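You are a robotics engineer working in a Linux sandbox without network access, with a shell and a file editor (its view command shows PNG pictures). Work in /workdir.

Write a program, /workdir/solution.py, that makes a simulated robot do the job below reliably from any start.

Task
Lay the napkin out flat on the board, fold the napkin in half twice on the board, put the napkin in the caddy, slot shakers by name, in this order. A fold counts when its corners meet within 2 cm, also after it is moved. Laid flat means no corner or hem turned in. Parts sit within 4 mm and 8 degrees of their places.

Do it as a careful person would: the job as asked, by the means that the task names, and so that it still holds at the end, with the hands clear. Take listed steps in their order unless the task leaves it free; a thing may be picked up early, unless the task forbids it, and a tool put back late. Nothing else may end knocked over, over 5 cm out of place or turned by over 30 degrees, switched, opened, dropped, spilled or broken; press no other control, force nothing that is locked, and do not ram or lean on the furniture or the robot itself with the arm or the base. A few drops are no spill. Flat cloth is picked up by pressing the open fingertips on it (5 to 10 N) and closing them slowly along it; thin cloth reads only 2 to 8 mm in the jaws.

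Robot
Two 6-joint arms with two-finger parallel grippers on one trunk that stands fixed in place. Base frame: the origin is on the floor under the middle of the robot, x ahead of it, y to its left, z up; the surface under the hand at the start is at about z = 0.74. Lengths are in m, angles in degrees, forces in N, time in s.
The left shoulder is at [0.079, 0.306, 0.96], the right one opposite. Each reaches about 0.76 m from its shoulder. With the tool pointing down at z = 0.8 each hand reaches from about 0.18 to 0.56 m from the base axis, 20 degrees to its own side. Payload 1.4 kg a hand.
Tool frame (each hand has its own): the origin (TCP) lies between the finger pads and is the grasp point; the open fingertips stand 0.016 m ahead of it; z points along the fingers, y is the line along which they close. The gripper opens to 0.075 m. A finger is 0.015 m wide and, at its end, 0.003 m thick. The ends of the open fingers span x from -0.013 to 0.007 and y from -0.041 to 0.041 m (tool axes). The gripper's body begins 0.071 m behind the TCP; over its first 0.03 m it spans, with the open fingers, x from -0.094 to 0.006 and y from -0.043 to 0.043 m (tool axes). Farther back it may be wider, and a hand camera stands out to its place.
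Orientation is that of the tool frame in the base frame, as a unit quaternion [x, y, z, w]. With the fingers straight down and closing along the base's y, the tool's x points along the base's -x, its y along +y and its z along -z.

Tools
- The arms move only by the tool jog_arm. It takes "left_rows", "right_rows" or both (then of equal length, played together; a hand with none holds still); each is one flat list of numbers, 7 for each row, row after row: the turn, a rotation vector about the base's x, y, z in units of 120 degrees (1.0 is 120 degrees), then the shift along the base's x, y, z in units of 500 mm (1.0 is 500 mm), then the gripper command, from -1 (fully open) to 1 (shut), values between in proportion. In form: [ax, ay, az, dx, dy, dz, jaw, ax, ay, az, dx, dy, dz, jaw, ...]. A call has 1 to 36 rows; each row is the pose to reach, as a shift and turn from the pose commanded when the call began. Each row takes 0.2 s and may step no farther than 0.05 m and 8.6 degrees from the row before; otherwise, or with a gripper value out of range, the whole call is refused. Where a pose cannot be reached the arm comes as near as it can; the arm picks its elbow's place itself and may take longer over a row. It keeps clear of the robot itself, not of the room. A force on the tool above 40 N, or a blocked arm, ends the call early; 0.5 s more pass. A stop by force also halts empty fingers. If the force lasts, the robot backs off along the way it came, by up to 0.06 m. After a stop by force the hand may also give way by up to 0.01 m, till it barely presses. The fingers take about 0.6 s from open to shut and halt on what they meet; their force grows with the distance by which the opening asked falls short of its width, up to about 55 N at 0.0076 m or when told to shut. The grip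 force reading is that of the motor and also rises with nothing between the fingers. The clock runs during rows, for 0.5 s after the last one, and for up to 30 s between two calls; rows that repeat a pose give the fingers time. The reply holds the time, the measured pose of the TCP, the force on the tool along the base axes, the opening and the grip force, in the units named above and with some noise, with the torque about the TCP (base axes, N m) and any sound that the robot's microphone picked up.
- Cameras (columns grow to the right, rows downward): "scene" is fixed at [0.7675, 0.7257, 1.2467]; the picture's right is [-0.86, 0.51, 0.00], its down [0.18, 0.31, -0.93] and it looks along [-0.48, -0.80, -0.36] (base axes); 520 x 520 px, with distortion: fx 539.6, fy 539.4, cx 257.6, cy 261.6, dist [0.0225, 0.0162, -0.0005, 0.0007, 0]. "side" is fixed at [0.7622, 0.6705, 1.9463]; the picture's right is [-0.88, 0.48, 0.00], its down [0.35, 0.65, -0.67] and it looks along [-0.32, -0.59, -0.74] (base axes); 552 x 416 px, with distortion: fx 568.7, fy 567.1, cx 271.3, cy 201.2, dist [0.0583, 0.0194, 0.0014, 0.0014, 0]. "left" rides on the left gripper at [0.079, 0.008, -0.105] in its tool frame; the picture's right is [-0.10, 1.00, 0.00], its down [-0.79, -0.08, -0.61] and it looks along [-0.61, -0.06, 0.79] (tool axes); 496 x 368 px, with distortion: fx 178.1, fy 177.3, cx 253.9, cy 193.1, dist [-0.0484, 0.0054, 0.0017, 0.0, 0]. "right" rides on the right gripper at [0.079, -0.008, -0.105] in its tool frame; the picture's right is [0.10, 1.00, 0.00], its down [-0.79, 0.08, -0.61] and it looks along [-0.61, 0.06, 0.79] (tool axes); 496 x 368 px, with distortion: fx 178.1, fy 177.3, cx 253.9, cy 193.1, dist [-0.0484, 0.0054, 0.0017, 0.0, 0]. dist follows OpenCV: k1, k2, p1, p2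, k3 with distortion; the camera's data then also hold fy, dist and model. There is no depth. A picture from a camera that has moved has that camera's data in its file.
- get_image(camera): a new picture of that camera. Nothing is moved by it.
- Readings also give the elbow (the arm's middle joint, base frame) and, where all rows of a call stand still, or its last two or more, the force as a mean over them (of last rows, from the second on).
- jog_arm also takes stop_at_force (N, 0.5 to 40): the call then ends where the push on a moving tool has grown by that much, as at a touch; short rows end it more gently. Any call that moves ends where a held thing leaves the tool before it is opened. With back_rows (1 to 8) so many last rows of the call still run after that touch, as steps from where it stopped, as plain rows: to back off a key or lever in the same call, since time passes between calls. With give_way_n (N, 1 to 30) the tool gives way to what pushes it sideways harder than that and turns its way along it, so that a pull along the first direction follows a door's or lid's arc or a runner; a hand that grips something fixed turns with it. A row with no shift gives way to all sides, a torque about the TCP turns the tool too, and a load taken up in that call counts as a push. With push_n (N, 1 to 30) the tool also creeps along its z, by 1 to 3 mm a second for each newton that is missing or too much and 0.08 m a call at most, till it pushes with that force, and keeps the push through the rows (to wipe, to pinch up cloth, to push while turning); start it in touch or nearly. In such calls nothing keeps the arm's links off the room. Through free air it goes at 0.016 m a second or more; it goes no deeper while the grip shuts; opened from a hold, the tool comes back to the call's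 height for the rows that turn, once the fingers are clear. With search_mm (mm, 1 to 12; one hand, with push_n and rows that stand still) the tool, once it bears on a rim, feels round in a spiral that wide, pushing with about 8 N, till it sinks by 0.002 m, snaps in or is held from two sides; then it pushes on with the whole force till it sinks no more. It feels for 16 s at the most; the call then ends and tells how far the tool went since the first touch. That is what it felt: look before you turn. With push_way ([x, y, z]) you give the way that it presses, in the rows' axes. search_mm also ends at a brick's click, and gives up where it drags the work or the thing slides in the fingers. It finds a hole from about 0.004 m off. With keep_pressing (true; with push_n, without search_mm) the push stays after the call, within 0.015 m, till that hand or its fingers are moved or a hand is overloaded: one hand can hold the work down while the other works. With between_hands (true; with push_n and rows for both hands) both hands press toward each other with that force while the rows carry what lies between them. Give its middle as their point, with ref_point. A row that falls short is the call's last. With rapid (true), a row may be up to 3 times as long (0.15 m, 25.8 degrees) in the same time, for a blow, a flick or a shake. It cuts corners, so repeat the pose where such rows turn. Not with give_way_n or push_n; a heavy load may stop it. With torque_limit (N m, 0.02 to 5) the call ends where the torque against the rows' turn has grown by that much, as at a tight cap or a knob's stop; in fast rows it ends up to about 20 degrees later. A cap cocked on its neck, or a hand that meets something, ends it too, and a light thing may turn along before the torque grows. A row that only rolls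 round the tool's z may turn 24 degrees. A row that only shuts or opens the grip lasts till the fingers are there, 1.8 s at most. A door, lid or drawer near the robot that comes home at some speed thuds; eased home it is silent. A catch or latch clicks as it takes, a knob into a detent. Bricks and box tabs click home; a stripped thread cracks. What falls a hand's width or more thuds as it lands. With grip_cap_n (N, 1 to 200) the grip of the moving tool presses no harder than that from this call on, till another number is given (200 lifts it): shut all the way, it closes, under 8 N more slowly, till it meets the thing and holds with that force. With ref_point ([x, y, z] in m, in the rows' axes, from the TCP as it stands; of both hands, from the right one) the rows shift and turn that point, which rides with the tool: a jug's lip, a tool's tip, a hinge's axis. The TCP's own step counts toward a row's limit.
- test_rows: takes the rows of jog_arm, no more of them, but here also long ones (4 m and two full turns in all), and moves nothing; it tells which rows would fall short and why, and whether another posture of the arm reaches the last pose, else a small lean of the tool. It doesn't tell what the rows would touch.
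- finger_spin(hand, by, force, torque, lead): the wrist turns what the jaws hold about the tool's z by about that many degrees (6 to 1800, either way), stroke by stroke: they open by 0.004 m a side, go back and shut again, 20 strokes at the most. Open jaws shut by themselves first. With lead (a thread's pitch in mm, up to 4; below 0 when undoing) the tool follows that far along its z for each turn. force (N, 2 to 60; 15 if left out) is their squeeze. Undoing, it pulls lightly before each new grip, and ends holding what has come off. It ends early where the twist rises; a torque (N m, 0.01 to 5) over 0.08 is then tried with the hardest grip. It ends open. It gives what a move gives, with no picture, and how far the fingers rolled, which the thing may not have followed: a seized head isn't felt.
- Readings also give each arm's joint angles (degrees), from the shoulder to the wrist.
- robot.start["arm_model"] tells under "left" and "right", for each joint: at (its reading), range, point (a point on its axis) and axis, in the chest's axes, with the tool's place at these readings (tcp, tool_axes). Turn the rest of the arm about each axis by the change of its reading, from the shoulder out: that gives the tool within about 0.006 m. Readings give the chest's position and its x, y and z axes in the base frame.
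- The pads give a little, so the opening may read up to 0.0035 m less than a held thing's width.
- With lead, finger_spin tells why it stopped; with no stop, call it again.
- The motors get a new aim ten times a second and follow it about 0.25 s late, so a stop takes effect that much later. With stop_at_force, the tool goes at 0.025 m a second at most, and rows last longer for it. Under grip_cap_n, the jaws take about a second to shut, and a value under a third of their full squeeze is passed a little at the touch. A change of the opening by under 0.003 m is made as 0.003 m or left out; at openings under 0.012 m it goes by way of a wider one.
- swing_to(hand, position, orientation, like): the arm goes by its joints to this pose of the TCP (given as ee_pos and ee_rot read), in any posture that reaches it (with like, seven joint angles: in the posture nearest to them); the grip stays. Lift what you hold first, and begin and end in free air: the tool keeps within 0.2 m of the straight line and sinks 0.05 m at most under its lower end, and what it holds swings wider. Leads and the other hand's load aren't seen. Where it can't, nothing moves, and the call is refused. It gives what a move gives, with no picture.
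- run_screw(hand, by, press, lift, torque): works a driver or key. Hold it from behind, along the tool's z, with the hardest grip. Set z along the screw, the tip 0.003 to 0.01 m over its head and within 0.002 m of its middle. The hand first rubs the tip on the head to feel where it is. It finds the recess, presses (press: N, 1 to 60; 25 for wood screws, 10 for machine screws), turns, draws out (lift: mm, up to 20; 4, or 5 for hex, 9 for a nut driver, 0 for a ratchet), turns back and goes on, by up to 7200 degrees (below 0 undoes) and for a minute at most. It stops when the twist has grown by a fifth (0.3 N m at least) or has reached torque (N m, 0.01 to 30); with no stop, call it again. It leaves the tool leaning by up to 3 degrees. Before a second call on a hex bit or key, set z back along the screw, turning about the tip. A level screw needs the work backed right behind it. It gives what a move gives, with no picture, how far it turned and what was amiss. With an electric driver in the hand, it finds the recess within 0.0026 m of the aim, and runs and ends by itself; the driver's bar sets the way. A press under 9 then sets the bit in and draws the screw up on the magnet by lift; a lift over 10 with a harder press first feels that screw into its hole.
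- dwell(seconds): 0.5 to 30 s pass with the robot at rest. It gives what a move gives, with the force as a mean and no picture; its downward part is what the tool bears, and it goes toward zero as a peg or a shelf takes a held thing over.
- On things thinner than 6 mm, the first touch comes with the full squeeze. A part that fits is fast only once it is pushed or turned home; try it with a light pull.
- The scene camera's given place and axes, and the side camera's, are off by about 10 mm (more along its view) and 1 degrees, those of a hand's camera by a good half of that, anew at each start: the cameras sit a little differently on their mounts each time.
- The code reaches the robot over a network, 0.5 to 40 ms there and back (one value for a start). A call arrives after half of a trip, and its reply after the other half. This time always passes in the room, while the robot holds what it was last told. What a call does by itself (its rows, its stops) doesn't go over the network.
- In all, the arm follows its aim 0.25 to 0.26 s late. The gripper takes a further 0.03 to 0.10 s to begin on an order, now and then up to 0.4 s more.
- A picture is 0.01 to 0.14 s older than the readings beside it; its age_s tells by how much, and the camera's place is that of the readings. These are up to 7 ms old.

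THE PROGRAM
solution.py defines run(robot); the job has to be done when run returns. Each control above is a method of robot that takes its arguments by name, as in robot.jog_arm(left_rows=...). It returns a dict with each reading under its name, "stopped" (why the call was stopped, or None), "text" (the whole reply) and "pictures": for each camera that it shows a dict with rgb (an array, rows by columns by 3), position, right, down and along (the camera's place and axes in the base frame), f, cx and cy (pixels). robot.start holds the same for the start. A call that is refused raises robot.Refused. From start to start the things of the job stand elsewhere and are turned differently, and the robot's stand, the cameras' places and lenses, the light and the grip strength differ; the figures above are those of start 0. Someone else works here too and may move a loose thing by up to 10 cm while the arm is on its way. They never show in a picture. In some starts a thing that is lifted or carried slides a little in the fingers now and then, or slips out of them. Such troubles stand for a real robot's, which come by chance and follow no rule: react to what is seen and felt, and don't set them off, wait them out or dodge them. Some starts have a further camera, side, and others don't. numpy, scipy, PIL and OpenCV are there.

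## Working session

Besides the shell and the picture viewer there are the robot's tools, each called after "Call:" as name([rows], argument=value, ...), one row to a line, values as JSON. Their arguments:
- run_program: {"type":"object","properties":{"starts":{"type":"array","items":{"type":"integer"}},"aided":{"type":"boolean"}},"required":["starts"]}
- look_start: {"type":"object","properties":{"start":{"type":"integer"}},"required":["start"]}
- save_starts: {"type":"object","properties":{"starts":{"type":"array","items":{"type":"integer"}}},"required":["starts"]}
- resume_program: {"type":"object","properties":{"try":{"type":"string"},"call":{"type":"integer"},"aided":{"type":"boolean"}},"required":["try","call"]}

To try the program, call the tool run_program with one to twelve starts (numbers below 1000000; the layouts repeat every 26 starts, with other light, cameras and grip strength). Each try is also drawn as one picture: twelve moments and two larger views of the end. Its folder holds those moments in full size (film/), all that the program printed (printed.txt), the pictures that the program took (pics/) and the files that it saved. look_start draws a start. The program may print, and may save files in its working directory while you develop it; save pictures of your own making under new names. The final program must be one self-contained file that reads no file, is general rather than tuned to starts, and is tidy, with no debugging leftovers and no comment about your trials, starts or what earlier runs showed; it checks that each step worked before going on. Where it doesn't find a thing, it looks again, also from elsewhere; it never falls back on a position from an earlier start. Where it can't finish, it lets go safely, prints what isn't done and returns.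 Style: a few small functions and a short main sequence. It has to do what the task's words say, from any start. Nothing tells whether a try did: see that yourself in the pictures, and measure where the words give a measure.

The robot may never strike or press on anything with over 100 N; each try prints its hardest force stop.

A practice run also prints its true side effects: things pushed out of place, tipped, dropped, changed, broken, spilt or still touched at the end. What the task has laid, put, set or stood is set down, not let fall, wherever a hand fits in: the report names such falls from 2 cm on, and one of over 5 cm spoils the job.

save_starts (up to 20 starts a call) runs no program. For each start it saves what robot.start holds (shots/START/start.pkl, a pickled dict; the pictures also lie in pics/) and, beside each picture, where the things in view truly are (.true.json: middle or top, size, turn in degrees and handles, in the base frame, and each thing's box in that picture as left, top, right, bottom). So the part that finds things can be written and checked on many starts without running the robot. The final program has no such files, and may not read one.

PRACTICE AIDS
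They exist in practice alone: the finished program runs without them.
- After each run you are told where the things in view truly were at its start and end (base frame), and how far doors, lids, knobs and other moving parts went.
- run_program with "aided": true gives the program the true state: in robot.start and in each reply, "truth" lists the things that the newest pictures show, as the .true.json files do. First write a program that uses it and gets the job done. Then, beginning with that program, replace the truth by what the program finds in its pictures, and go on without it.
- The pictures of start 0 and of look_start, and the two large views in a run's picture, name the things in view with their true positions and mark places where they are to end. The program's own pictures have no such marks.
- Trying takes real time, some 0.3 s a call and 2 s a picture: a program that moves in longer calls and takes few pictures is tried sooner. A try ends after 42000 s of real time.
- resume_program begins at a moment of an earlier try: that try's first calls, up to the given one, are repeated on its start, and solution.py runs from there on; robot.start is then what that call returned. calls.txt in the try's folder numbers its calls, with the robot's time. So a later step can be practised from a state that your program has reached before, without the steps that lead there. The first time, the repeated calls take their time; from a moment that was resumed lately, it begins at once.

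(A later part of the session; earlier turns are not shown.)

```bash
cd /workdir; cat parts/62_folds.py
```

```text
# ---------------------------------------------------------------- folding

HEM_X = 0.255                                      # a hem nearer to the robot than this is hard to pinch
# The way of the held hem, ahead and up from where it is to end: the cloth hangs free, then its lower half is laid down.
HANGING = np.array([-0.09, 0, 0.335])
LANDING = np.array([[-0.065, 0, 0.3], [0.005, 0, 0.255], [0.07, 0, 0.195], [0.145, 0, 0.125]])
TURNED_BACK = np.array([0.1, 0, 0.1])
LOWERING = np.array([[0.07, 0, 0.082], [0.038, 0, 0.058]])
LAYING = np.array([[0.015, 0, 0.03], [0, 0, 0.012]])
PIN_LEAN = np.radians(5)                           # of a hand that smooths a corner out, onto its inner finger
STRIP, SQUARE = (NAPKIN_SIDE / 2, NAPKIN_SIDE), (NAPKIN_SIDE / 2, NAPKIN_SIDE / 2)
TRAIL = 0.137                                      # a sliding cloth swings round a point this far behind the fingertips
SWUNG = -65                                        # where the closed corner is to point, for the way to the caddy
FLIP_HEIGHT = 0.115
FLIP_SPAN = 0.138                                  # between the fingertips that hold an end of the doubled napkin
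PIN_AIM = (0.017, -0.016)                          # where the near fingertips come down, from the corner below them
FLIP_REACH = 0.66                                  # how far from its base a leaning hand can still hold a corner


def push_away(rig, napkin):
    """Slides the flat napkin till both hands have room at its near hem, clear of the shakers; returns it as it lies."""
    for _ in range(3):
        short = HEM_X - napkin.corners[1:3, 0].min()
        if short < 0.01:
            break
        step = np.array([short + 0.01, board_top(rig)[1, 3] + 0.142 - napkin.corners[1, 1], 0])
        start = onto_board(rig, napkin.side_middle(3) - 0.07 * AHEAD, short + 0.03)
        stroke(rig, start, start + step)
        napkin = see_napkin(rig)
    return napkin


def hem_frame(left, right):
    """The frame at the middle of a near hem, from its corners."""
    return pose((left + right) / 2, yawed(heading_of(left - right) - 90))


def grips_at(rig, frame, tips):
    """The hands as they are turned now, in the axes of this frame, with their fingertips at these points of it."""
    turns = {hand: frame[:3, :3].T @ rig.tool(hand)[:3, :3] for hand in tips}
    return {hand: pose(tips[hand] - R @ TIP, R) for hand, R in turns.items()}


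def paths_through(stations):
    """The hands' paths through stations, each a frame and the two hands' poses in it."""
    return {hand: [frame @ grips[hand] for frame, grips in stations] for hand in HANDS}


def move_hem(rig, stations, speed, taut=None):
    if rig.go(paths_through(stations), speed, taut) or not holds_cloth(rig, HANDS):
        raise Unfinished("the napkin was lost while it was being folded")


def lower_half(rig, hands):
    """That part of the held napkin which lies on the board."""
    below = napkin_on_board(rig, [rig.look(hand) for hand in hands])
    if below is None:
        raise Unfinished("the lower half of the napkin is not to be seen")
    return below


def lower_hem(rig):
    below = lower_half(rig, HANDS)
    return hem_frame(below.farthest(direction(135)), below.farthest(direction(-135)))


def drape(rig, grips, side):
    """Lets the held napkin hang and lays its lower half well on the board; returns the frame of that half's hem."""
    middle = board_top(rig)[:3, 3]
    wished = at_height([max(middle[0] - 0.145, 0.325), middle[1] + 0.009 * side - 0.005], BOARD_Z)
    place, way_up = wished + [0.02, 0.012, 0], []
    for _ in range(3):
        move_hem(rig, [(pose(place + step), grips) for step in (*way_up, HANGING, *LANDING, TURNED_BACK)], 0.1, LEFT)
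        hem = lower_hem(rig)
        astray = hem[:3, 3] - wished
        log("astray", mm(astray))
        if abs(astray[1]) < 0.025 and hem[0, 3] > middle[0] - 0.175:
            break
        place, way_up = place - astray * [0.4, 0.8, 0], [np.array([0.08, 0, 0.17]), np.array([0.01, 0, 0.26])]
    return hem


def lay_hem(rig, hem, grips, pinches):
    """Lays the held hem on the one below. The left hand smooths its corner out and pins it while the right draws the hem straight."""
    grips = {**grips, "left": leaned(grips["left"], PIN_LEAN * np.cross(direction(135), UP))}
    stretch = np.linalg.norm(apply(grips["left"], TIP) - apply(grips["right"], TIP)) - np.linalg.norm(rig.tip("left") - rig.tip("right")); log("slack1", round(stretch * 1000))
    eased = {hand: shifted(T, -side_of(hand) * max(stretch, 0) / 2 * LEFT) for hand, T in grips.items()}
    move_hem(rig, [(hem @ pose(step), eased) for step in LOWERING], 0.06, LEFT)
    hem = lower_hem(rig)
    move_hem(rig, [(hem @ pose(step), eased) for step in LAYING], 0.06)
    rig.settle({hand: hem @ pose(LAYING[-1]) @ T for hand, T in eased.items()}, 0.002, tries=1); probe("placed")
    smooth_down(rig, {"left": pinches["left"]})
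    corner = lower_half(rig, ["right"]).farthest(hem[:3, :3] @ direction(-135))
    moved = np.clip(apply(np.linalg.inv(hem), corner)[1] + 0.157, -0.01, 0.002); log("moved", mm(apply(np.linalg.inv(hem), corner)))
    rig.settle({"right": hem @ pose(LAYING[-1] + moved * LEFT) @ grips["right"]}, 0.003, tries=1); probe("straight")


def first_fold(rig, napkin, side, depth):
    """Lifts the flat napkin by its near corners and lays it down doubled; returns whether it stayed in the hands."""
    left, right = napkin.corners[1:3]
    hem = hem_frame(left, right)
    # The weave gives differently at the two corners: the left is pushed in along its diagonal, the right pleated.
    pinches = {"left": hem_pinch(left, hem[:3, :3] @ direction(135), depth, 45, 0),
               "right": pleat(right, hem[:3, :3] @ direction(45), 45, 0.012, 0.045)}
    try:
        if not pick_up(rig, pinches):
            return False
        grips = grips_at(rig, hem, {"left": [0.004 + 0.66 * depth, 0.162 - 0.7 * depth, 0], "right": [0.006, -0.148, 0]})
        move_hem(rig, [(hem @ pose([0.04, 0, 0.17]), grips)], 0.1)
        lay_hem(rig, drape(rig, grips, side), grips, pinches)
    except Unfinished as trouble:
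        log("TROUBLE", trouble); probe("lost")
        return False
    finally:
        let_go(rig, pinches)
    return True


def fold_once(rig, side):
    """Lays the napkin flat and folds it in half, open toward the robot; returns it as it lies."""
    for depth in (0.027, 0.027, 0.029, 0.031, 0.027, 0.034):
        if first_fold(rig, push_away(rig, lay_flat(rig)), side, depth):
            TAG[0] = "strip"
            strip = see_napkin(rig, STRIP); result(rig, "strip")
            if strip.misfit(*STRIP) < 2:
                return strip
    raise Unfinished("the napkin is not folded in half")


class Flip:
    """Turning one end of the doubled napkin over onto the other like a page; `side` is 1 to the left, -1 to the right."""

    def __init__(self, rig, strip, side):
        self.rig, self.side, self.pinches, self.lifted_from = rig, side, {}, {}
        self.near, self.far = HANDS[::self.side]
        self.corners = strip.corners[[1, 0] if self.side < 0 else [2, 3]]
        self.yaw = hem_frame(strip.corners[:2].mean(0), strip.corners[2:].mean(0))[:3, :3]

    def step(self, ahead, along, up):
        return np.array([ahead, self.side * along, up])

    def near_grip(self, turned, lean, toward=25):
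        """The near hand about its fingertips; it turns so that the held corner ends up pointing outward."""
        upright = tool_pose(np.zeros(3), self.side * (90 * turned - 45))
        return leaned(upright, np.radians(lean) * np.cross(direction(-self.side * toward), UP))

    def move(self, steps, far_tip, speed, taut=None):
        """Takes the held end through steps of (frame, share of the near hand's turn, of the far one's)."""
        for lean in (32, 39, 46):
            stations = [(frame, {self.near: self.near_grip(near_turned, lean),
                                 self.far: tool_pose(far_tip, self.side * (45 - 75 * far_turned))})
                        for frame, near_turned, far_turned in steps]
            if self.rig.have_room(paths_through(stations), taut):
                break
            log("no room at", lean)
        move_hem(self.rig, stations, speed, taut)

    def take_open_corner(self, depth):
        """Pinches the open corner and lifts it a little; returns whether both layers came along."""
        rig, hand, outward = self.rig, self.near, self.yaw @ unit(self.step(-1, -1, 0))
        self.pinches[hand] = hem_pinch(self.corners[0], outward, depth, -45 * self.side, 0.002)
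        if not pick_up(rig, self.pinches, 0.012):
            return False
        low, spot = rig.tool(hand), at_height(rig.tip(hand), BOARD_Z); probe("heldA")
        raised = {hand: shifted(low, spot + 0.05 * UP - 0.03 * outward - rig.tip(hand))}
        rig.go(raised, 0.08); TAG[0] = "peek"
        rig.settle(raised, 0.01, tries=2)
        seen = napkin_on_board(rig, [rig.look(hand)])
        both = seen is not None and (seen.farthest(outward) - spot) @ outward < -0.006; both = peeked(rig, hand, seen, spot, outward, both)
        rig.go({hand: pose(spot + 0.012 * UP, self.yaw) @ self.near_grip(0, 32) if both else low}, 0.1)
        return both and holds_cloth(rig, [hand])

    def take_closed_corner(self):
        """Takes the other corner of that end; returns whether it is held."""
        rig, hand, outward = self.rig, self.far, self.yaw @ unit(self.step(1, -1, 0))
        for depth in (0.027, 0.031, 0.035):
            rig.travel({hand: shifted(hem_pinch(self.corners[1], outward, depth, 45 * self.side).pose(rig, hand), 0.07 * UP)})
            seen = napkin_on_board(rig, [rig.look(hand)])
            if seen and np.linalg.norm(seen.farthest(outward) - self.corners[1]) < 0.045:
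                self.corners[1] = seen.farthest(outward)
            pinch = {hand: hem_pinch(self.corners[1], outward, depth, 45 * self.side, 0.002)}
            if pick_up(rig, pinch, 0.012):
                self.pinches.update(pinch)
                return True
            let_go(rig, pinch)
        return False

    def pull(self, start):
        """How far the cloth has to be drawn back for the far hand to reach the end of the flip."""
        def fits(pull):
            fold = apply(start, pull + self.step(-0.055, 0.07, 0))
            return not pull.any() or fold[0] > 0.255 and all_on_board(self.rig, [fold], 0.005)

        def overreach(pull):
            end = apply(start, pull + self.step(FLIP_SPAN, 0.215, 0))
            return max(self.rig.distance(self.far, end) - FLIP_REACH, 0) + 0.1 * np.linalg.norm(pull)

        pulls = (self.step(-x, -y, 0) for x in np.arange(0, 0.061, 0.01) for y in np.arange(0, 0.121, 0.01))
        return min(filter(fits, pulls), key=overreach)

    def lift(self):
        """Lifts the held end, with the hem between the hands taut, till it has just tipped toward the other end."""
        self.lifted_from = {hand: self.rig.tool(hand) for hand in HANDS}
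        start = pose(at_height(self.rig.tip(self.near), BOARD_Z), self.yaw)
        lead, pull = self.side * apply(np.linalg.inv(start), self.rig.tip(self.far))[1], self.pull(start); log("span", mm(apply(np.linalg.inv(start), self.rig.tip(self.far))), "pull", mm(pull))
        steps = [(0.035 * UP, 0, 0), (0.075 * UP, 0.45, 0), (pull + FLIP_HEIGHT * UP, 1, 0), (pull + self.step(0, 0.06, FLIP_HEIGHT), 1, 0.3)]
        self.move([(start @ pose(step), *turned) for step, *turned in steps],
                  self.step(FLIP_SPAN, np.clip(lead - 0.012, -0.03, 0), 0.005), 0.1)

    def lay_back(self):
        """Takes the end back to where it was lifted from, which straightens the doubled napkin again."""
        steps = (self.step(0, 0.03, 0.08), self.step(0, -0.015, 0.005))
        if self.lifted_from:
            self.rig.go({hand: [shifted(T, step) for step in steps] for hand, T in self.lifted_from.items()}, 0.1)

    def lower_end(self):
        """The frame at the open corner of the end that lies on the board."""
        below = lower_half(self.rig, [self.near])
        corner, closed = (below.farthest(self.yaw @ self.step(x, 1, 0)) for x in (-1, 1))
        hem = below.outline[np.abs(np.linalg.norm(below.outline - corner, axis=1) - 0.06) < 0.04]
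        hem = hem[np.abs((hem - corner) @ unit(closed - corner)) < 0.02]
        yaws = [heading_of(closed - corner)] + ([heading_of(fit_line(hem)) + 90] if len(hem) > 30 else []); log("end yaws", np.round(wrap(np.array(yaws), 180)))
        return pose(corner, yawed(np.clip(np.mean(wrap(np.array(yaws), 180)), -20, 20)))

    def aim(self, end, short, height):
        """The frame of the near fingertips, this short of their place over the lower end and this high."""
        return end @ pose(self.step(PIN_AIM[0] - 0.005, PIN_AIM[1] + 0.003 - short, height))

    def seen_again(self, end):
        """The frame of the lower end, moved to where its corner is now."""
        corner = lower_half(self.rig, [self.near]).farthest(end[:3, :3] @ self.step(-1, 1, 0)); log("lower", mm(end[:3, 3] - board_top(self.rig)[:3, 3]), mm(corner - end[:3, 3]))
        return pose(corner, end[:3, :3]) if np.linalg.norm(corner - end[:3, 3]) < 0.04 else end

    def lay_over(self):
        """Carries the held end over to the other one; returns the frame of that."""
        end, far_tip = self.lower_end(), FLIP_SPAN * AHEAD
        steps = ((0.1, FLIP_HEIGHT, 0.7), (0.07, 0.097, 1), (0.04, 0.065, 1))
        self.move([(self.aim(end, short, height), 1, turned) for short, height, turned in steps], far_tip, 0.1, end[:3, 0]); probe("mid")
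        end = self.seen_again(end)
        self.move([(self.aim(end, *step), 1, 1) for step in ((0.015, 0.04), (0, 0.022))], far_tip, 0.07, end[:3, 0]); probe("low")
        return end

    def free_closed_corner(self):
        """The far hand brushes its corner out and leaves."""
        rig, hand = self.rig, self.far
        rig.grip({hand: 0.03}, rows=4)
        height = BOARD_Z + 0.015 * (1 + abs(rig.tool(hand)[2, 1]))
        rig.go({hand: shifted(rig.tool(hand), self.step(0.01, 0.02, height - rig.tip(hand)[2]))}, 0.08)
        for ahead in (0, 0.03):
            if not rig.go({hand: [shifted(rig.tool(hand), self.step(*step)) for step in ((ahead, 0, 0.045), (ahead + 0.02, -0.13, 0.11))]}):
                break

    def set_open_corner(self, end):
        """The near hand pins its corner on the one below and smooths it out."""
        rig, hand, end = self.rig, self.near, self.seen_again(end); probe("freeE")
        pinch = hem_pinch(end[:3, 3], end[:3, :3] @ unit(self.step(-1, 1, 0)), 0.027, 45 * self.side, -0.039 * PIN_LEAN)
        T = pinch.pose(rig, hand)
        down = rig.eased(hand, shifted(T, apply(end, self.step(*PIN_AIM, 0.016)) - apply(T, TIP)))
        rig.go({hand: down}, 0.05)
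        rig.settle({hand: down}, tries=2); probe("downA"); snap2("downA", hand)
        smooth_down(rig, {hand: pinch})


def second_fold(rig, strip, side, depth):
    """Folds the doubled napkin over; returns whether it stayed in the hands."""
    flip = Flip(rig, strip, side)
    if not all_on_board(rig, flip.corners, 0.015):
        step = max((onto_board(rig, corner, 0.032) - corner for corner in flip.corners), key=np.linalg.norm)
        start = strip.middle + unit(step) * [0.045, 0.09, 0]
        stroke(rig, start, start + step); log("slid", mm(step))
        return False
    try:
        if not flip.take_open_corner(depth) or not flip.take_closed_corner():
            return False
        probe("heldE")
        flip.lift(); probe("top2"); snap2("top2", flip.near)
        end = flip.lay_over()
        flip.free_closed_corner()
        flip.set_open_corner(end)
    except Unfinished as trouble:
        log("TROUBLE", trouble); probe("lost")
        flip.lay_back()
        return False
    finally:
        let_go(rig, flip.pinches)
    return True


def fold_again(rig, strip, side):
    """Folds the doubled napkin in half once more; returns it as it lies."""
    for depth in (0.03, 0.033, 0.03, 0.036, 0.033, 0.04):
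        shape = SQUARE if second_fold(rig, strip, side, depth) else STRIP; TAG[0] = "square" if shape == SQUARE else "again"
        strip = see_napkin(rig, shape); result(rig, TAG[0])
        if strip.misfit(*SQUARE) < 1.5:
            return strip
        if strip.misfit(*STRIP) > 2:
            break
    raise Unfinished("the napkin is not folded twice")


# ---------------------------------------------------------------- putting the napkin away

def in_compartment(rig, points, margin):
    local = apply(np.linalg.inv(compartment(rig)), points)
    return (np.abs(local[..., :2]) < COMPARTMENT_SIZE / 2 - margin).all()


def swing_round(rig, napkin, closed):
    """Slides the folded napkin by its closed corner away from the caddy's rim and round; returns where that corner went."""
    start = napkin.farthest(direction(closed)) - 0.028 * direction(closed)
    pivot = start - TRAIL * direction(closed)
    end = pivot + TRAIL * direction(SWUNG)
    pivot = pivot + max((onto_board(rig, end, 0.06) - end)[1], 0) * (LEFT + 0.5 * AHEAD)
    arc = [onto_board(rig, pivot + TRAIL * direction(heading), 0.03) for heading in np.linspace(closed, SWUNG, 8)]
    return stroke(rig, start, arc, turning=SWUNG - closed)


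def draw_into_caddy(rig, napkin, closed):
    """Takes the folded napkin by its closed corner and draws it low over the rim into the caddy."""
    inside, outward = compartment(rig), direction(closed)
    corner = napkin.farthest(outward)
    hand = min(HANDS, key=lambda hand: max(rig.distance(hand, corner), rig.distance(hand, inside[:3, 3])))
    pinches = {hand: hem_pinch(corner, outward, 0.04, 0, 0.002)}
    try:
        if pick_up(rig, pinches, 0.022):
            probe("heldC")
            tip = rig.tip(hand)
            way = direction(heading_of(inside[:3, 3] - tip))
            end, R = inside[:3, 3] + 0.083 * way, yawed(wrap(heading_of(way) - closed)) @ rig.tool(hand)[:3, :3]
            path = [at_height(tip + share * (end - tip), z) for share, z in ((0.15, 0.795), (0.8, 0.795), (1, 0.762))]
            rig.go({hand: [pose(point - R @ TIP, R) for point in path]}, 0.07); probe("carried")
            rig.grip({hand: 0.026}, rows=4)
    finally:
        let_go(rig, pinches)


def put_in_caddy(rig, napkin, side):
    """Brings the folded napkin into the caddy with its closed corner ahead, which keeps its layers together."""
    closed = napkin.yaw - 45 * side
    for _ in range(7):
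        closed += wrap(napkin.yaw + 45 - closed, 90); log("closed", round(closed), "truly", closed_truly(rig))
        corner = napkin.farthest(direction(closed))
        spot, inside = corner - 0.028 * direction(closed), at_height(compartment(rig)[:3, 3], BOARD_Z)
        if in_compartment(rig, spot, 0.02) or in_compartment(rig, napkin.middle, 0.03):
            start = napkin.middle if in_compartment(rig, napkin.middle, 0.03) else spot
            stroke(rig, start, inside + 0.9 * (start - napkin.middle))
        elif closed > -28:
            end = swing_round(rig, napkin, closed); TAG[0] = "swivelled"
            napkin = see_napkin(rig); result(rig, "swivelled")
            closed = heading_of(end - napkin.middle)
            continue
        elif not all_on_board(rig, [corner], 0.016):
            stroke(rig, napkin.middle, napkin.middle + onto_board(rig, corner, 0.03) - corner)
            napkin = see_napkin(rig)
            continue
        else:
            draw_into_caddy(rig, napkin, closed)
        napkin = see_napkin_at_caddy(rig); result(rig, "caddy")
        if in_compartment(rig, napkin.outline, -0.012):
            return
    raise Unfinished("the napkin is not in the caddy")
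```

```bash
cd /workdir; cat parts/70_shaker_sight.py parts/90_main.py; cat devbuild.sh; cat exp/r9.py
```

```text
# ---------------------------------------------------------------- seeing the shakers

SHAKER_RADIUS, SHAKER_HEIGHT = 0.018, 0.076
CAP_HEIGHTS = TABLE_Z + SHAKER_HEIGHT + np.array([0, 0.01, BOARD_SIZE[2]])      # on the table, the stand, the board
SLOT_FEET = np.array([[0.136, y, 0.006] for y in np.linspace(0.098, -0.098, 5)])    # in the caddy's frame
NAME_TONES = {"cheese": (0.1, 0.6), "chili": (0.45, 0.03), "basil": (-0.25, 0.25), "garlic": (0, 0), "fennel": (-0.17, -0.27)}
NAMES = list(NAME_TONES)
Shaker = namedtuple("Shaker", "top axis names")    # the middle of its cap, the way from foot to cap, the names it may have


def name_misfits(view, points):
    """How far the colour at these points is from that of each name."""
    rgb, seen = view.colours(points)
    if seen.mean() < 0.5:
        return np.zeros(len(NAMES))
    return np.linalg.norm(np.array(list(NAME_TONES.values())) - np.median(tones(rgb[seen])[1:], axis=1), axis=1)


def body_misfits(view, top):
    """The same for the label of a standing shaker; a view from straight above counts for nothing."""
    eye = view.place - top
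    points = [top + SHAKER_RADIUS * direction(heading_of(eye) + angle) - depth * UP
              for angle in range(-40, 41, 20) for depth in np.linspace(0.022, 0.048, 9)]
    return name_misfits(view, np.array(points)) * np.clip(np.linalg.norm(unit(eye)[:2]) - 0.2, 0, 0.3)


def names_for(views, top, names):
    """These names, the likeliest for a standing shaker first."""
    return sorted(names, key=dict(zip(NAMES, sum(body_misfits(view, top) for view in views))).get)


def edge_field(light, step):
    """The direction of edges, as complex numbers of the doubled angle and of a size up to one."""
    slope = [ndimage.gaussian_filter(light, 0.0008 / step, order=order) / step for order in ((1, 0), (0, 1))]
    slope = slope[0] + 1j * slope[1]
    return slope ** 2 / (np.abs(slope) ** 2 + 30 ** 2)


def match_edges(field, pattern):
    pattern = pattern / np.abs(pattern).sum()
    return cv2.filter2D(field.real, -1, pattern.real) + cv2.filter2D(field.imag, -1, pattern.imag)


def cap_scores(view, grid, z):
    """How much each place looks like a cap: up to one for its seven holes, and up to one for its rim."""
    rgb, seen = grid.picture(view, z)
    light = np.log(rgb.mean(-1) + 8)
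    spoke = Grid((0, 0), (0.04, 0.04), grid.step).xy @ [1, 1j]
    rim = match_edges(edge_field(light, grid.step), np.exp(2j * np.angle(spoke) - ((np.abs(spoke) - 0.0155) / 0.0014) ** 2))
    dots = ndimage.gaussian_filter(light, 0.0022 / grid.step) - ndimage.gaussian_filter(light, 0.0008 / grid.step)
    face, holes = np.abs(spoke) < 0.0125, 0
    for angle in range(0, 60, 6):
        places = np.r_[0, 0.0084 * np.exp(1j * np.radians(angle + np.arange(0, 360, 60)))]
        pattern = np.exp(-(np.abs(spoke[..., None] - places) / 0.0021) ** 2).sum(-1)
        pattern = face * (pattern - pattern[face].mean())
        holes = np.maximum(holes, cv2.filter2D(dots, -1, pattern / np.linalg.norm(pattern)))
    return seen * (rim + holes / np.sqrt(cv2.filter2D(dots ** 2, -1, 1.0 * face) + 1e-3))


def cap_near(view, top, least=0.85):
    """The cap that a view shows close to this point, taken to be at the point's height."""
    grid = Grid(top, (0.1, 0.1), 0.0005)
    score = cap_scores(view, grid, top[2]) * (np.linalg.norm(grid.xy - top[:2], axis=-1) < 0.025)
    return at_height(grid.peak(score), top[2]) if score.max() > least else None


def caps_around(views, middle):
    """The rough places of all caps that these views show around a point."""
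    grid, z, tops = Grid(middle, (0.6, 0.5), 0.001), CAP_HEIGHTS[1], []
    score = np.max([cap_scores(view, grid, z) for view in views], axis=0)
    while score.max() > 1.05:
        tops.append(at_height(grid.peak(score), z))
        score[np.linalg.norm(grid.xy - tops[-1][:2], axis=-1) < 0.03] = 0
    return tops


def cap_by_parallax(views, near):
    """The exact place of a cap from two views: its height is the one at which both agree."""
    tops = [cap_near(view, near) for view in views]
    if any(top is None for top in tops):
        return None
    first, second = (top + np.outer(CAP_HEIGHTS - top[2], (top - view.place) / (top - view.place)[2])
                     for top, view in zip(tops, views))
    apart = np.linalg.norm(first - second, axis=1)
    return cap_near(views[1], second[apart.argmin()]) if apart.min() < 0.006 else None


def likeness(rgb, name):
    """How well each colour fits the body of this shaker, up to one: that may be deeper than its label's, and white is bright."""
    value, *tone = tones(rgb)
    tone, own = np.dstack(tone), np.array(NAME_TONES[name])
    depth = np.clip(tone @ own / (own @ own + 1e-9), 0.9, 2.5)[..., None]
    fit = np.exp(-((tone - depth * own) ** 2).sum(-1) / 0.14 ** 2)
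    return fit if own.any() else fit * np.minimum(value / np.percentile(value + 1, 80), 1) ** 2


def lying_scores(view, points, name):
    """How much each of these points, 2 mm apart, looks like the middle of this shaker lying along the first axis."""
    def mean(image, size, offset):
        return np.roll(ndimage.uniform_filter(image, size), np.negative(offset), (0, 1))

    rgb, seen = view.colours(points)
    light, alike = np.log(rgb + 8), likeness(rgb, name) * seen
    along, across = ((ndimage.gaussian_filter(light, (0.7, 0.7, 0), order=order) ** 2).mean(-1) for order in ((1, 0, 0), (0, 1, 0)))
    edges = (across - along) / (across + along + 0.025 ** 2) * ndimage.binary_erosion(seen, iterations=3)
    sides, ends = ndimage.maximum_filter(edges, (1, 3)), ndimage.maximum_filter(-edges, (5, 1))
    metal = np.exp(-np.sum(np.square(tones(rgb)[1:]), axis=0) / 0.3 ** 2) * np.minimum(np.sqrt(across) / 0.1, 1) * (1 - 0.8 * alike)
    terms = [mean(alike, (27, 13), (-4, 0))] + [mean(sides, (33, 1), (0, k)) for k in (-10, 10)] + \
            [mean(ends, (1, 11), (k, 0)) for k in (-20, 20)] + [mean(metal, (5, 19), (16, 0))]
    return np.prod(np.maximum(terms, 1e-3) ** np.array([2, 1, 1, 0.5, 0.5, 1])[:, None, None], axis=0) ** (1 / 6)


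def best_lying(views, middle, reach, name, step, avoided=()):
    """The shaker of this name as these views show it lying near a point, away from the avoided ones; or None."""
    grid, best, found = Grid((0, 0), (2 * reach + 0.1,) * 2, 0.002), 0.55, None
    for heading in np.arange(0, 360, step):
        points = apply(pose(middle, yawed(heading)), np.dstack([grid.xy, np.zeros(grid.shape)]))
        score = np.max([lying_scores(view, points, name) for view in views], axis=0) * (np.linalg.norm(grid.xy, axis=-1) < reach)
        for point in avoided:
            score[np.linalg.norm((points - point)[..., :2], axis=-1) < 0.08] = 0
        if score.max() > best:
            best, axis = score.max(), direction(heading)
            found = Shaker(points[np.unravel_index(score.argmax(), grid.shape)] + SHAKER_HEIGHT / 2 * axis, axis, [name])
    log("  lying", name, "%.2f" % best, found and (mm(middle_of(found)), round(heading_of(found.axis))))
    return found


def middle_of(shaker):
    return shaker.top - SHAKER_HEIGHT / 2 * shaker.axis


def is_on_board(rig, shaker):
    return all_on_board(rig, [at_height(middle_of(shaker), BOARD_Z)], -0.01)


def see_lying(rig, shaker):
    """A lying shaker as a close look from above shows it."""
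    middle = at_height(middle_of(shaker), (BOARD_Z if is_on_board(rig, shaker) else TABLE_Z + 0.005) + SHAKER_RADIUS)
    hand = rig.nearer(middle)
    rig.openings[hand] = 0.0
    return best_lying([rig.look_at(hand, middle, 0.91, rig.bearing(hand, middle))], middle, 0.07, shaker.names[0], 6)


def slot_top(rig, foot):
    return apply(rig.world.frame("caddy"), foot + SHAKER_HEIGHT * UP)


def look_at_slots(rig):
    middle = apply(rig.world.frame("caddy"), SLOT_FEET[2] + 0.04 * UP)
    hand = rig.nearer(middle)
    rig.openings[hand] = 0.0
    return [rig.look_at(hand, middle + y * LEFT, 0.94, rig.bearing(hand, middle) / 2) for y in (0.04, -0.04)]


def read_labels(rig):
    """The foot of each name's slot, in the caddy's frame."""
    views, label = look_at_slots(rig), np.array([[x, y, 0.024] for x in (-0.042, -0.037, -0.032) for y in np.linspace(-0.018, 0.018, 13)])
    misfits = np.array([sum(name_misfits(view, apply(rig.world.frame("caddy"), foot + label)) for view in views) for foot in SLOT_FEET])
    if not misfits.any(1).all():
        raise Unfinished("the labels of the slots cannot be read")
    return {NAMES[name]: SLOT_FEET[slot] for slot, name in zip(*linear_sum_assignment(misfits))}


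def unslotted(rig, slots):
    """The names whose shakers are not seen standing in their slots."""
    views = look_at_slots(rig)

    def is_slotted(name, top):
        caps = [cap_near(view, top, 1.0) for view in views]
        return any(cap is not None and np.linalg.norm(cap - top) < 0.008 for cap in caps) and names_for(views, top, NAMES)[0] == name
    return [name for name, foot in slots.items() if not is_slotted(name, slot_top(rig, foot))]


def search_views(rig, first):
    """Pairs of views of one part of the table after another, beginning with these."""
    board, caddy = board_top(rig)[:3, 3], rig.world.frame("caddy")[:3, 3]
    away = unit((board - caddy) * LEFT)
    for middle in (*first, board + 0.32 * away, board, board + 0.5 * away, caddy, caddy - 0.25 * away):
        hand = rig.nearer(middle)
        rig.openings[hand] = 0.0
        points = [at_height([np.clip(middle[0], 0.36, 0.52) + x, middle[1]], 0.8) for x in (-0.13, 0.1)]
        yield middle, [rig.look_at(hand, point, 0.98, rig.bearing(hand, point) / 2) for point in points]


def find_shakers(rig, slots, waiting, first):
    """Shakers that are yet to be slotted: those on the board first, then the nearest."""
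    for middle, views in search_views(rig, first):
        tops = caps_around(views, middle)
        filled = [slot_top(rig, foot) for name, foot in slots.items() if name not in waiting]
        found = [Shaker(top, UP, names_for(views, top, waiting)) for top in tops
                 if all(np.linalg.norm(top - done) > 0.025 for done in filled)]
        if rig.handled in waiting:                  # the board's colour shines on a label, so it is not read there
            found = [shaker._replace(names=[rig.handled]) if is_on_board(rig, shaker) else shaker for shaker in found]
        if len(found) < len(waiting):
            standing = [shaker.names[0] for shaker in found]
            found += filter(None, [best_lying(views, at_height(middle, BOARD_Z + 0.006), 0.26, name, 20, tops)
                                   for name in waiting if name not in standing])
        if found:
            return sorted(found, key=lambda shaker: (not is_on_board(rig, shaker), rig.distance(rig.nearer(middle), shaker.top)))
    return []


# ---------------------------------------------------------------- the job

def clear_hands(rig):
    """Opens the hands and takes them away from everything."""
    rig.grip(dict.fromkeys(HANDS, 0.045), rows=3)
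    rig.busy.clear()
    rig.travel({})


def run(robot):
    rig = Rig(robot)
    steps = ["lay the napkin flat and fold it", "fold it again", "put it in the caddy", "slot the shakers"]
    try:
        survey(rig)
        side = 1 if board_top(rig)[1, 3] > 0.02 else -1
        strip = fold_once(rig, side)
        steps.pop(0)
        napkin = fold_again(rig, strip, side)
        steps.pop(0)
        put_in_caddy(rig, napkin, side)
        steps.pop(0)
        slot_shakers(rig)
    except (Unfinished, robot.Refused) as trouble:
        print(f"Stopped because {trouble}. Not done: {'; '.join(steps)}.")
    clear_hands(rig)
#!/bin/bash
cd /workdir; python3 tmp/strip.py tmp/plain.py
python3 - <<'P'
s=open('/workdir/tmp/plain.py').read()
open('/workdir/tmp/fallback.py','w').write('\nPLAIN = %r\n_aided = run\ndef run(robot):\n    if robot.start.get("truth"): return _aided(robot)\n    space = {"__name__": "plain"}; exec(PLAIN, space); space["run"](robot)\n'%s)
P
./build.sh exp/base.py exp/wrap.py "$@" tmp/fallback.py
def clock(): log("clock", time.strftime("%H:%M:%S"), round(time.process_time()))
MINUTES = 98
def experiment(robot):
    log("V"); WALL[0] = time.time() + MINUTES * 60; CAP[0] = 520; clock()
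    rig = Rig(robot); survey(rig); RIG[:] = [rig]
    side = 1 if board_top(rig)[1, 3] > 0.02 else -1; log("side", side)
    n = fold_once(rig, side); clock(); CAP[0] = 640
    n = fold_again(rig, n, side); clock(); CAP[0] = 1200
    TAG[0] = "carry"; put_in_caddy(rig, n, side)
    log("in caddy", mm(apply(np.linalg.inv(compartment(rig)), truth_now(rig)))); clock()
    TAG[0] = "shakers"; stage(rig, "shakers", slot_shakers); clear_hands(rig); clock(); result(rig, "end")
def probe_shaker(*a): pass
```

```bash
cd /workdir; cat parts/80_shakers.py
```

```text
# ---------------------------------------------------------------- handling the shakers

GRIP_DEPTH = 0.012                                 # how far below its top a shaker is held
SHAKER_GRIP = 35
CARRY_Z = 0.9
# Where a shaker is tried in its slot, ahead of the hand and to its left, till it sinks in.
TRIALS = np.array([[1, 0, 0], [5, 0, 0], [-3, 0, 0], [1, 3.5, 0], [1, -3.5, 0]]) / 1000


def grip_poses(rig, hand, top, tilt, offsets):
    """Those poses for holding a standing shaker that the hand can take; `offsets` turn it from facing straight out."""
    poses = (tool_pose(top - GRIP_DEPTH * UP, rig.bearing(hand, top) + offset, tilt, held=np.zeros(3)) for offset in offsets)
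    return [T for T in poses if all(rig.reaches(hand, shifted(T, z * UP)) for z in (0.04, 0)) and rig.allows(hand, T)]


def least_tilt(rig, hand, tops, most=54):
    """The least tilt with which the hand can hold a shaker at all these places; close to its base it leans inward."""
    distances = [rig.distance(hand, top) for top in tops]
    if min(distances) < 0.215:
        tilts, offsets = range(0, -31, -6), (0, 105, -105)
    else:
        tilts, offsets = range(3 * max(int((max(distances) - 0.52) / 0.012), 0), most + 1, 3), (0,)
    return next((tilt for tilt in tilts if all(grip_poses(rig, hand, top, tilt, offsets) for top in tops)), None)


def roomiest_grip(rig, hand, top, tilt, neighbours):
    """The pose for holding a shaker that keeps the fingers off its neighbours, or None."""
    def room(T):
        fingers = apply(T, [[-0.004, -0.032, 0], [-0.004, 0.032, 0]])
        return min([0.036] + [np.linalg.norm((finger - beside)[:2]) for finger in fingers for beside in neighbours])
    return max(grip_poses(rig, hand, top, tilt, sorted(range(-105, 106, 15), key=abs)), key=room, default=None)


def holds_shaker(rig, hand):
    return 0.03 < rig.gap(hand) < 0.04


def clamp(rig, hand):
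    """Shuts the hand; returns whether it holds a shaker, and takes it away again if not."""
    rig.grip({hand: 0.0}, grip_cap_n=SHAKER_GRIP)
    rig.grip({hand: 0.0}, rows=3)
    if not holds_shaker(rig, hand):
        release(rig, hand, 0.058)
    return holds_shaker(rig, hand)


def release(rig, hand, opening=0.044):
    rig.loads.pop(hand, None)
    rig.grip({hand: opening})
    rig.grip({hand: opening}, rows=2)
    rig.rise([hand], CLEAR_Z, 0.08)


def note_load(rig, hand, shaker):
    """Notes where the held shaker is in the hand; the jaws have centred it between them."""
    top = apply(np.linalg.inv(rig.tool(hand)), shaker.top) * [1, 0, 1]
    axis = unit(shaker.axis @ rig.tool(hand)[:3, :3] * [1, 0, 1])
    ring = [SHAKER_RADIUS * (np.cos(a) * LEFT + np.sin(a) * np.cross(axis, LEFT)) for a in np.arange(8) * np.pi / 4]
    rig.loads[hand], rig.handled = np.r_[top - SHAKER_HEIGHT * axis + ring, top + ring], shaker.names[0]


def take_standing(rig, hand, shaker, target):
    """Looks closely at a standing shaker and grips it; returns it with its name, or None if it is not in the hand."""
    above = shifted(target, 0.055 * UP)
    aside = 0.08 * above[:3, 1] * np.sign(above[:3, 1] @ (AHEAD / 2 - shaker.top))
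    rig.openings[hand] = 0.058
    rig.travel({hand: shifted(above, aside + 0.02 * UP)})
    views = [rig.look(hand)]
    rig.go({hand: above})
    views.append(rig.look(hand))
    top = cap_by_parallax(views, shaker.top)
    if top is None:
        return None
    names = names_for(views, top, shaker.names)[:1]
    top += (rig.tool(hand) - views[1].tool)[:3, 3]
    target = shifted(target, top - shaker.top)
    if rig.go({hand: shifted(target, 0.035 * UP)}, 0.1) or rig.go({hand: target}, 0.08):
        return None
    rig.settle({hand: target}, 0.001)
    shaker = Shaker(top, UP, names)
    if not clamp(rig, hand):
        return None
    note_load(rig, hand, shaker)
    return shaker


def take_lying(rig, hand, shaker, target):
    """Lets the open fingers down on both sides of a lying shaker and shuts them; returns whether it is in the hand."""
    above = {hand: shifted(target, 0.04 * UP)}
    rig.openings[hand] = 0.06
    if rig.travel(above):
        return False
    rig.settle(above, 0.002)
    rig.grip({hand: 0.06}, rows=16, **pressing(3)); probe_shaker(rig, hand, "down")
    if not clamp(rig, hand):
        return False
    note_load(rig, hand, shaker); probe_shaker(rig, hand, "clamped")
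    return True


def held_foot(rig, hand, tool):
    return apply(tool, rig.loads[hand][:8].mean(0))


def carry(rig, hand, target, height):
    """Carries the held shaker to this pose but for a little height; returns whether it got there."""
    if not holds_shaker(rig, hand) or rig.rise([hand], CARRY_Z):
        return False
    return not (rig.travel({hand: shifted(target, (height + 0.02) * UP)}, CARRY_Z) or
                rig.go({hand: shifted(target, height * UP)}, 0.08)) and holds_shaker(rig, hand)


def set_down(rig, hand, target):
    """Puts the held shaker on the board; returns whether it stayed in the hand so far."""
    for _ in range(3):
        if carry(rig, hand, target, 0.01):
            break
    held = holds_shaker(rig, hand); probe_shaker(rig, hand, "over")
    if held:
        rig.grip({hand: 0.0}, rows=8, **pressing(3))
    release(rig, hand); probe_shaker(rig, hand, "set")
    return held


def centre_over(rig, hand, foot):
    """Steers the held shaker over this point of the caddy by sight, only ever downward; returns whether nothing stopped it."""
    for step, height in enumerate((0.04, 0.034, 0.031, 0.031, 0.031, 0.031)):
        seen = held_foot(rig, hand, rig.look(hand).tool)
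        miss = apply(rig.world.frame("caddy"), foot + height * UP) - seen; aligned(rig, hand, miss)
        if step >= 2 and np.linalg.norm(miss[:2]) < 0.0011:
            break
        gain = 0.9 if np.linalg.norm(miss[:2]) > 0.004 else 0.65
        if rig.go({hand: [shifted(rig.tool(hand), np.r_[gain * miss[:2], 0.8 * min(miss[2], 0)])] * 3}, 0.05):
            return False
    return True


def insert(rig, hand, target, foot):
    """Brings the held shaker over its slot and lets it sink in; returns whether it is seated."""
    def height():
        return held_foot(rig, hand, rig.tool(hand))[2] - TABLE_Z - foot[2]

    if not carry(rig, hand, target, 0.05):
        return False
    for trial in TRIALS @ yawed(heading_of(-target[:3, 0])).T:
        if not centre_over(rig, hand, foot + trial):
            break
        rig.grip({hand: 0.0}, rows=13, **pressing(4)); pressed(rig, hand, height())
        if 0.005 < height() < 0.019:
            rig.grip({hand: 0.0}, rows=8, **pressing(5)); pressed(rig, hand, height())
        if height() < 0.016:
            return holds_shaker(rig, hand)
        rig.go({hand: shifted(rig.tool(hand), 0.022 * UP)}, 0.08)
    return False


def relay_top(rig):
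    """The place on the board where one hand leaves a shaker for the other."""
    return onto_board(rig, (0.38, 0), 0.06) + SHAKER_HEIGHT * UP


def plan_grip(rig, top, goal, neighbours):
    """The hand, tilt and pose for taking a standing shaker to its slot, or else to the board."""
    most = 27 if neighbours else 54
    plans = [(hand, place, most) for place, nearest in ((goal, goal), (relay_top(rig), top))
             for hand in sorted(HANDS, key=lambda hand: rig.distance(hand, nearest))]
    for hand, place, most in plans + [(rig.nearer(top), relay_top(rig), 54)]:
        tilt = least_tilt(rig, hand, [top, place], most)
        target = None if tilt is None else roomiest_grip(rig, hand, top, tilt, neighbours)
        if target is not None and rig.have_room(rig.ways({hand: target})):
            return hand, tilt, target
        if target is not None: log("  no room", hand, tilt)
    return None, None, None


def move_standing(rig, shaker, neighbours, slots):
    """Takes a standing shaker to its slot, or to the board if no hand reaches both; returns it as it is left."""
    hand, tilt, grip = plan_grip(rig, shaker.top, slot_top(rig, slots[shaker.names[0]]), neighbours)
    shaker = hand and take_standing(rig, hand, shaker, grip); taken(rig, hand, tilt, shaker and shaker.names[0])
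    if not shaker:
        return None
    foot, grip = slots[shaker.names[0]], rig.tool(hand)
    goal = slot_top(rig, foot)
    target = roomiest_grip(rig, hand, goal, tilt, [goal + 0.049 * LEFT, goal - 0.049 * LEFT])
    if target is not None and insert(rig, hand, target, foot):
        release(rig, hand)
        return shaker._replace(top=slot_top(rig, foot))
    target = roomiest_grip(rig, hand, relay_top(rig), tilt, neighbours)
    if target is not None:
        shaker, grip = shaker._replace(top=relay_top(rig)), target
    return shaker if set_down(rig, hand, grip) else None


def uprighting(rig, shaker):
    """The hand that can stand up a shaker lying on the board, with its poses for gripping it and for setting it down."""
    held = at_height(shaker.top - 0.018 * shaker.axis, BOARD_Z)
    grip = tool_pose(held + SHAKER_RADIUS * UP, heading_of(shaker.axis), -35, held=np.zeros(3))
    low_parts = [held - 0.03 * shaker.axis, held, held + 0.1 * shaker.axis]
    if all_on_board(rig, low_parts, 0.015) and low_parts[2][0] > 0.26:
        for hand in sorted(HANDS, key=lambda hand: rig.distance(hand, held)):
            if all(rig.reaches(hand, shifted(grip, z * UP)) for z in (0, 0.05)):
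                target = roomiest_grip(rig, hand, relay_top(rig) - 0.006 * UP, 55, [])
                if target is not None:
                    return hand, grip, target
    return None


def lay_ready(rig, shaker):
    """Takes a lying shaker to the board and lays it so that a hand can stand it up; returns it as it is left."""
    middle = middle_of(shaker)
    hand = rig.nearer(middle)
    bearing = rig.bearing(hand, middle)
    grip = rig.eased(hand, tool_pose(middle, bearing + wrap(heading_of(shaker.axis) - bearing, 180), held=np.zeros(3)))
    for y in (0, -0.06, 0.06):
        place = onto_board(rig, onto_board(rig, (0.37, 0), 0.08) + y * LEFT, 0.08) + SHAKER_RADIUS * UP
        for heading in range(-165, 181, 15):
            laid = shaker._replace(top=place + SHAKER_HEIGHT / 2 * direction(heading), axis=direction(heading))
            target = pose(place, yawed(heading - heading_of(shaker.axis))) @ shifted(grip, -middle)
            if abs(wrap(heading_of(-target[:3, 0]) - rig.bearing(hand, place))) < 105 and all(
                    uprighting(rig, laid._replace(axis=direction(heading + play))) for play in (-10, 10)):
                target = rig.eased(hand, target); log("lay", hand, y, heading, round(np.degrees(np.arccos(-target[2, 2]))))
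                return laid if take_lying(rig, hand, shaker, grip) and set_down(rig, hand, target) else None
    return None


def move_lying(rig, shaker):
    """Stands a lying shaker up, or lays it ready for that; returns it as it is left."""
    shaker = see_lying(rig, shaker)
    plan = shaker and uprighting(rig, shaker)
    if not plan:
        return shaker and lay_ready(rig, shaker)
    hand, grip, target = plan; log("upright", hand)
    stood = take_lying(rig, hand, shaker, grip) and set_down(rig, hand, target)
    return Shaker(relay_top(rig), UP, shaker.names) if stood else None


def bring_home(rig, shaker, neighbours, slots):
    """Moves a shaker on till it is in its slot; returns its name, or None if it went astray."""
    for _ in range(6):
        shaker = move_standing(rig, shaker, neighbours, slots) if shaker.axis[2] else move_lying(rig, shaker)
        if not shaker:
            break
        if np.linalg.norm(shaker.top - slot_top(rig, slots[shaker.names[0]])) < 0.01:
            return shaker.names[0]
        neighbours = []
    return None


def slot_shakers(rig):
    slots, waiting, astray = read_labels(rig), list(NAMES), []
    for _ in range(7):
        found, astray = find_shakers(rig, slots, waiting, astray), []; log("found", [(mm(s.top), s.axis[2]) for s in found])
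        for k, shaker in enumerate(found):
            shaker = shaker._replace(names=[name for name in shaker.names if name in waiting])
            name = shaker.names and bring_home(rig, shaker, [beside.top for beside in found[k + 1:]], slots)
            waiting = [other for other in waiting if other != name]
            if not name:
                astray = [at_height(min(map(rig.tip, HANDS), key=UP.dot), BOARD_Z)]; log("astray", mm(astray[0]))
                if all_on_board(rig, astray, -0.02):
                    break
        if not found or not waiting:
            waiting = unslotted(rig, slots); log("unslotted", waiting)
            if not found or not waiting:
                break
    if waiting:
        raise Unfinished("not in their slots: " + ", ".join(waiting))
```

```bash
cd /workdir; ls runs | grep ^124; for s in 3328 3334; do echo == $s; awk '/in caddy/{f=1} f' runs/124_start$s/printed.txt | cut -c1-220 | grep -v -i "rocked" | head -150; done
```

```text
124_start3328
124_start3329
124_start3331
124_start3332
124_start3333
124_start3334
124_start3335
124_start3337
124_start3340
124_start3341
124_start3342
124_start3350
== 3328
== 3334
```

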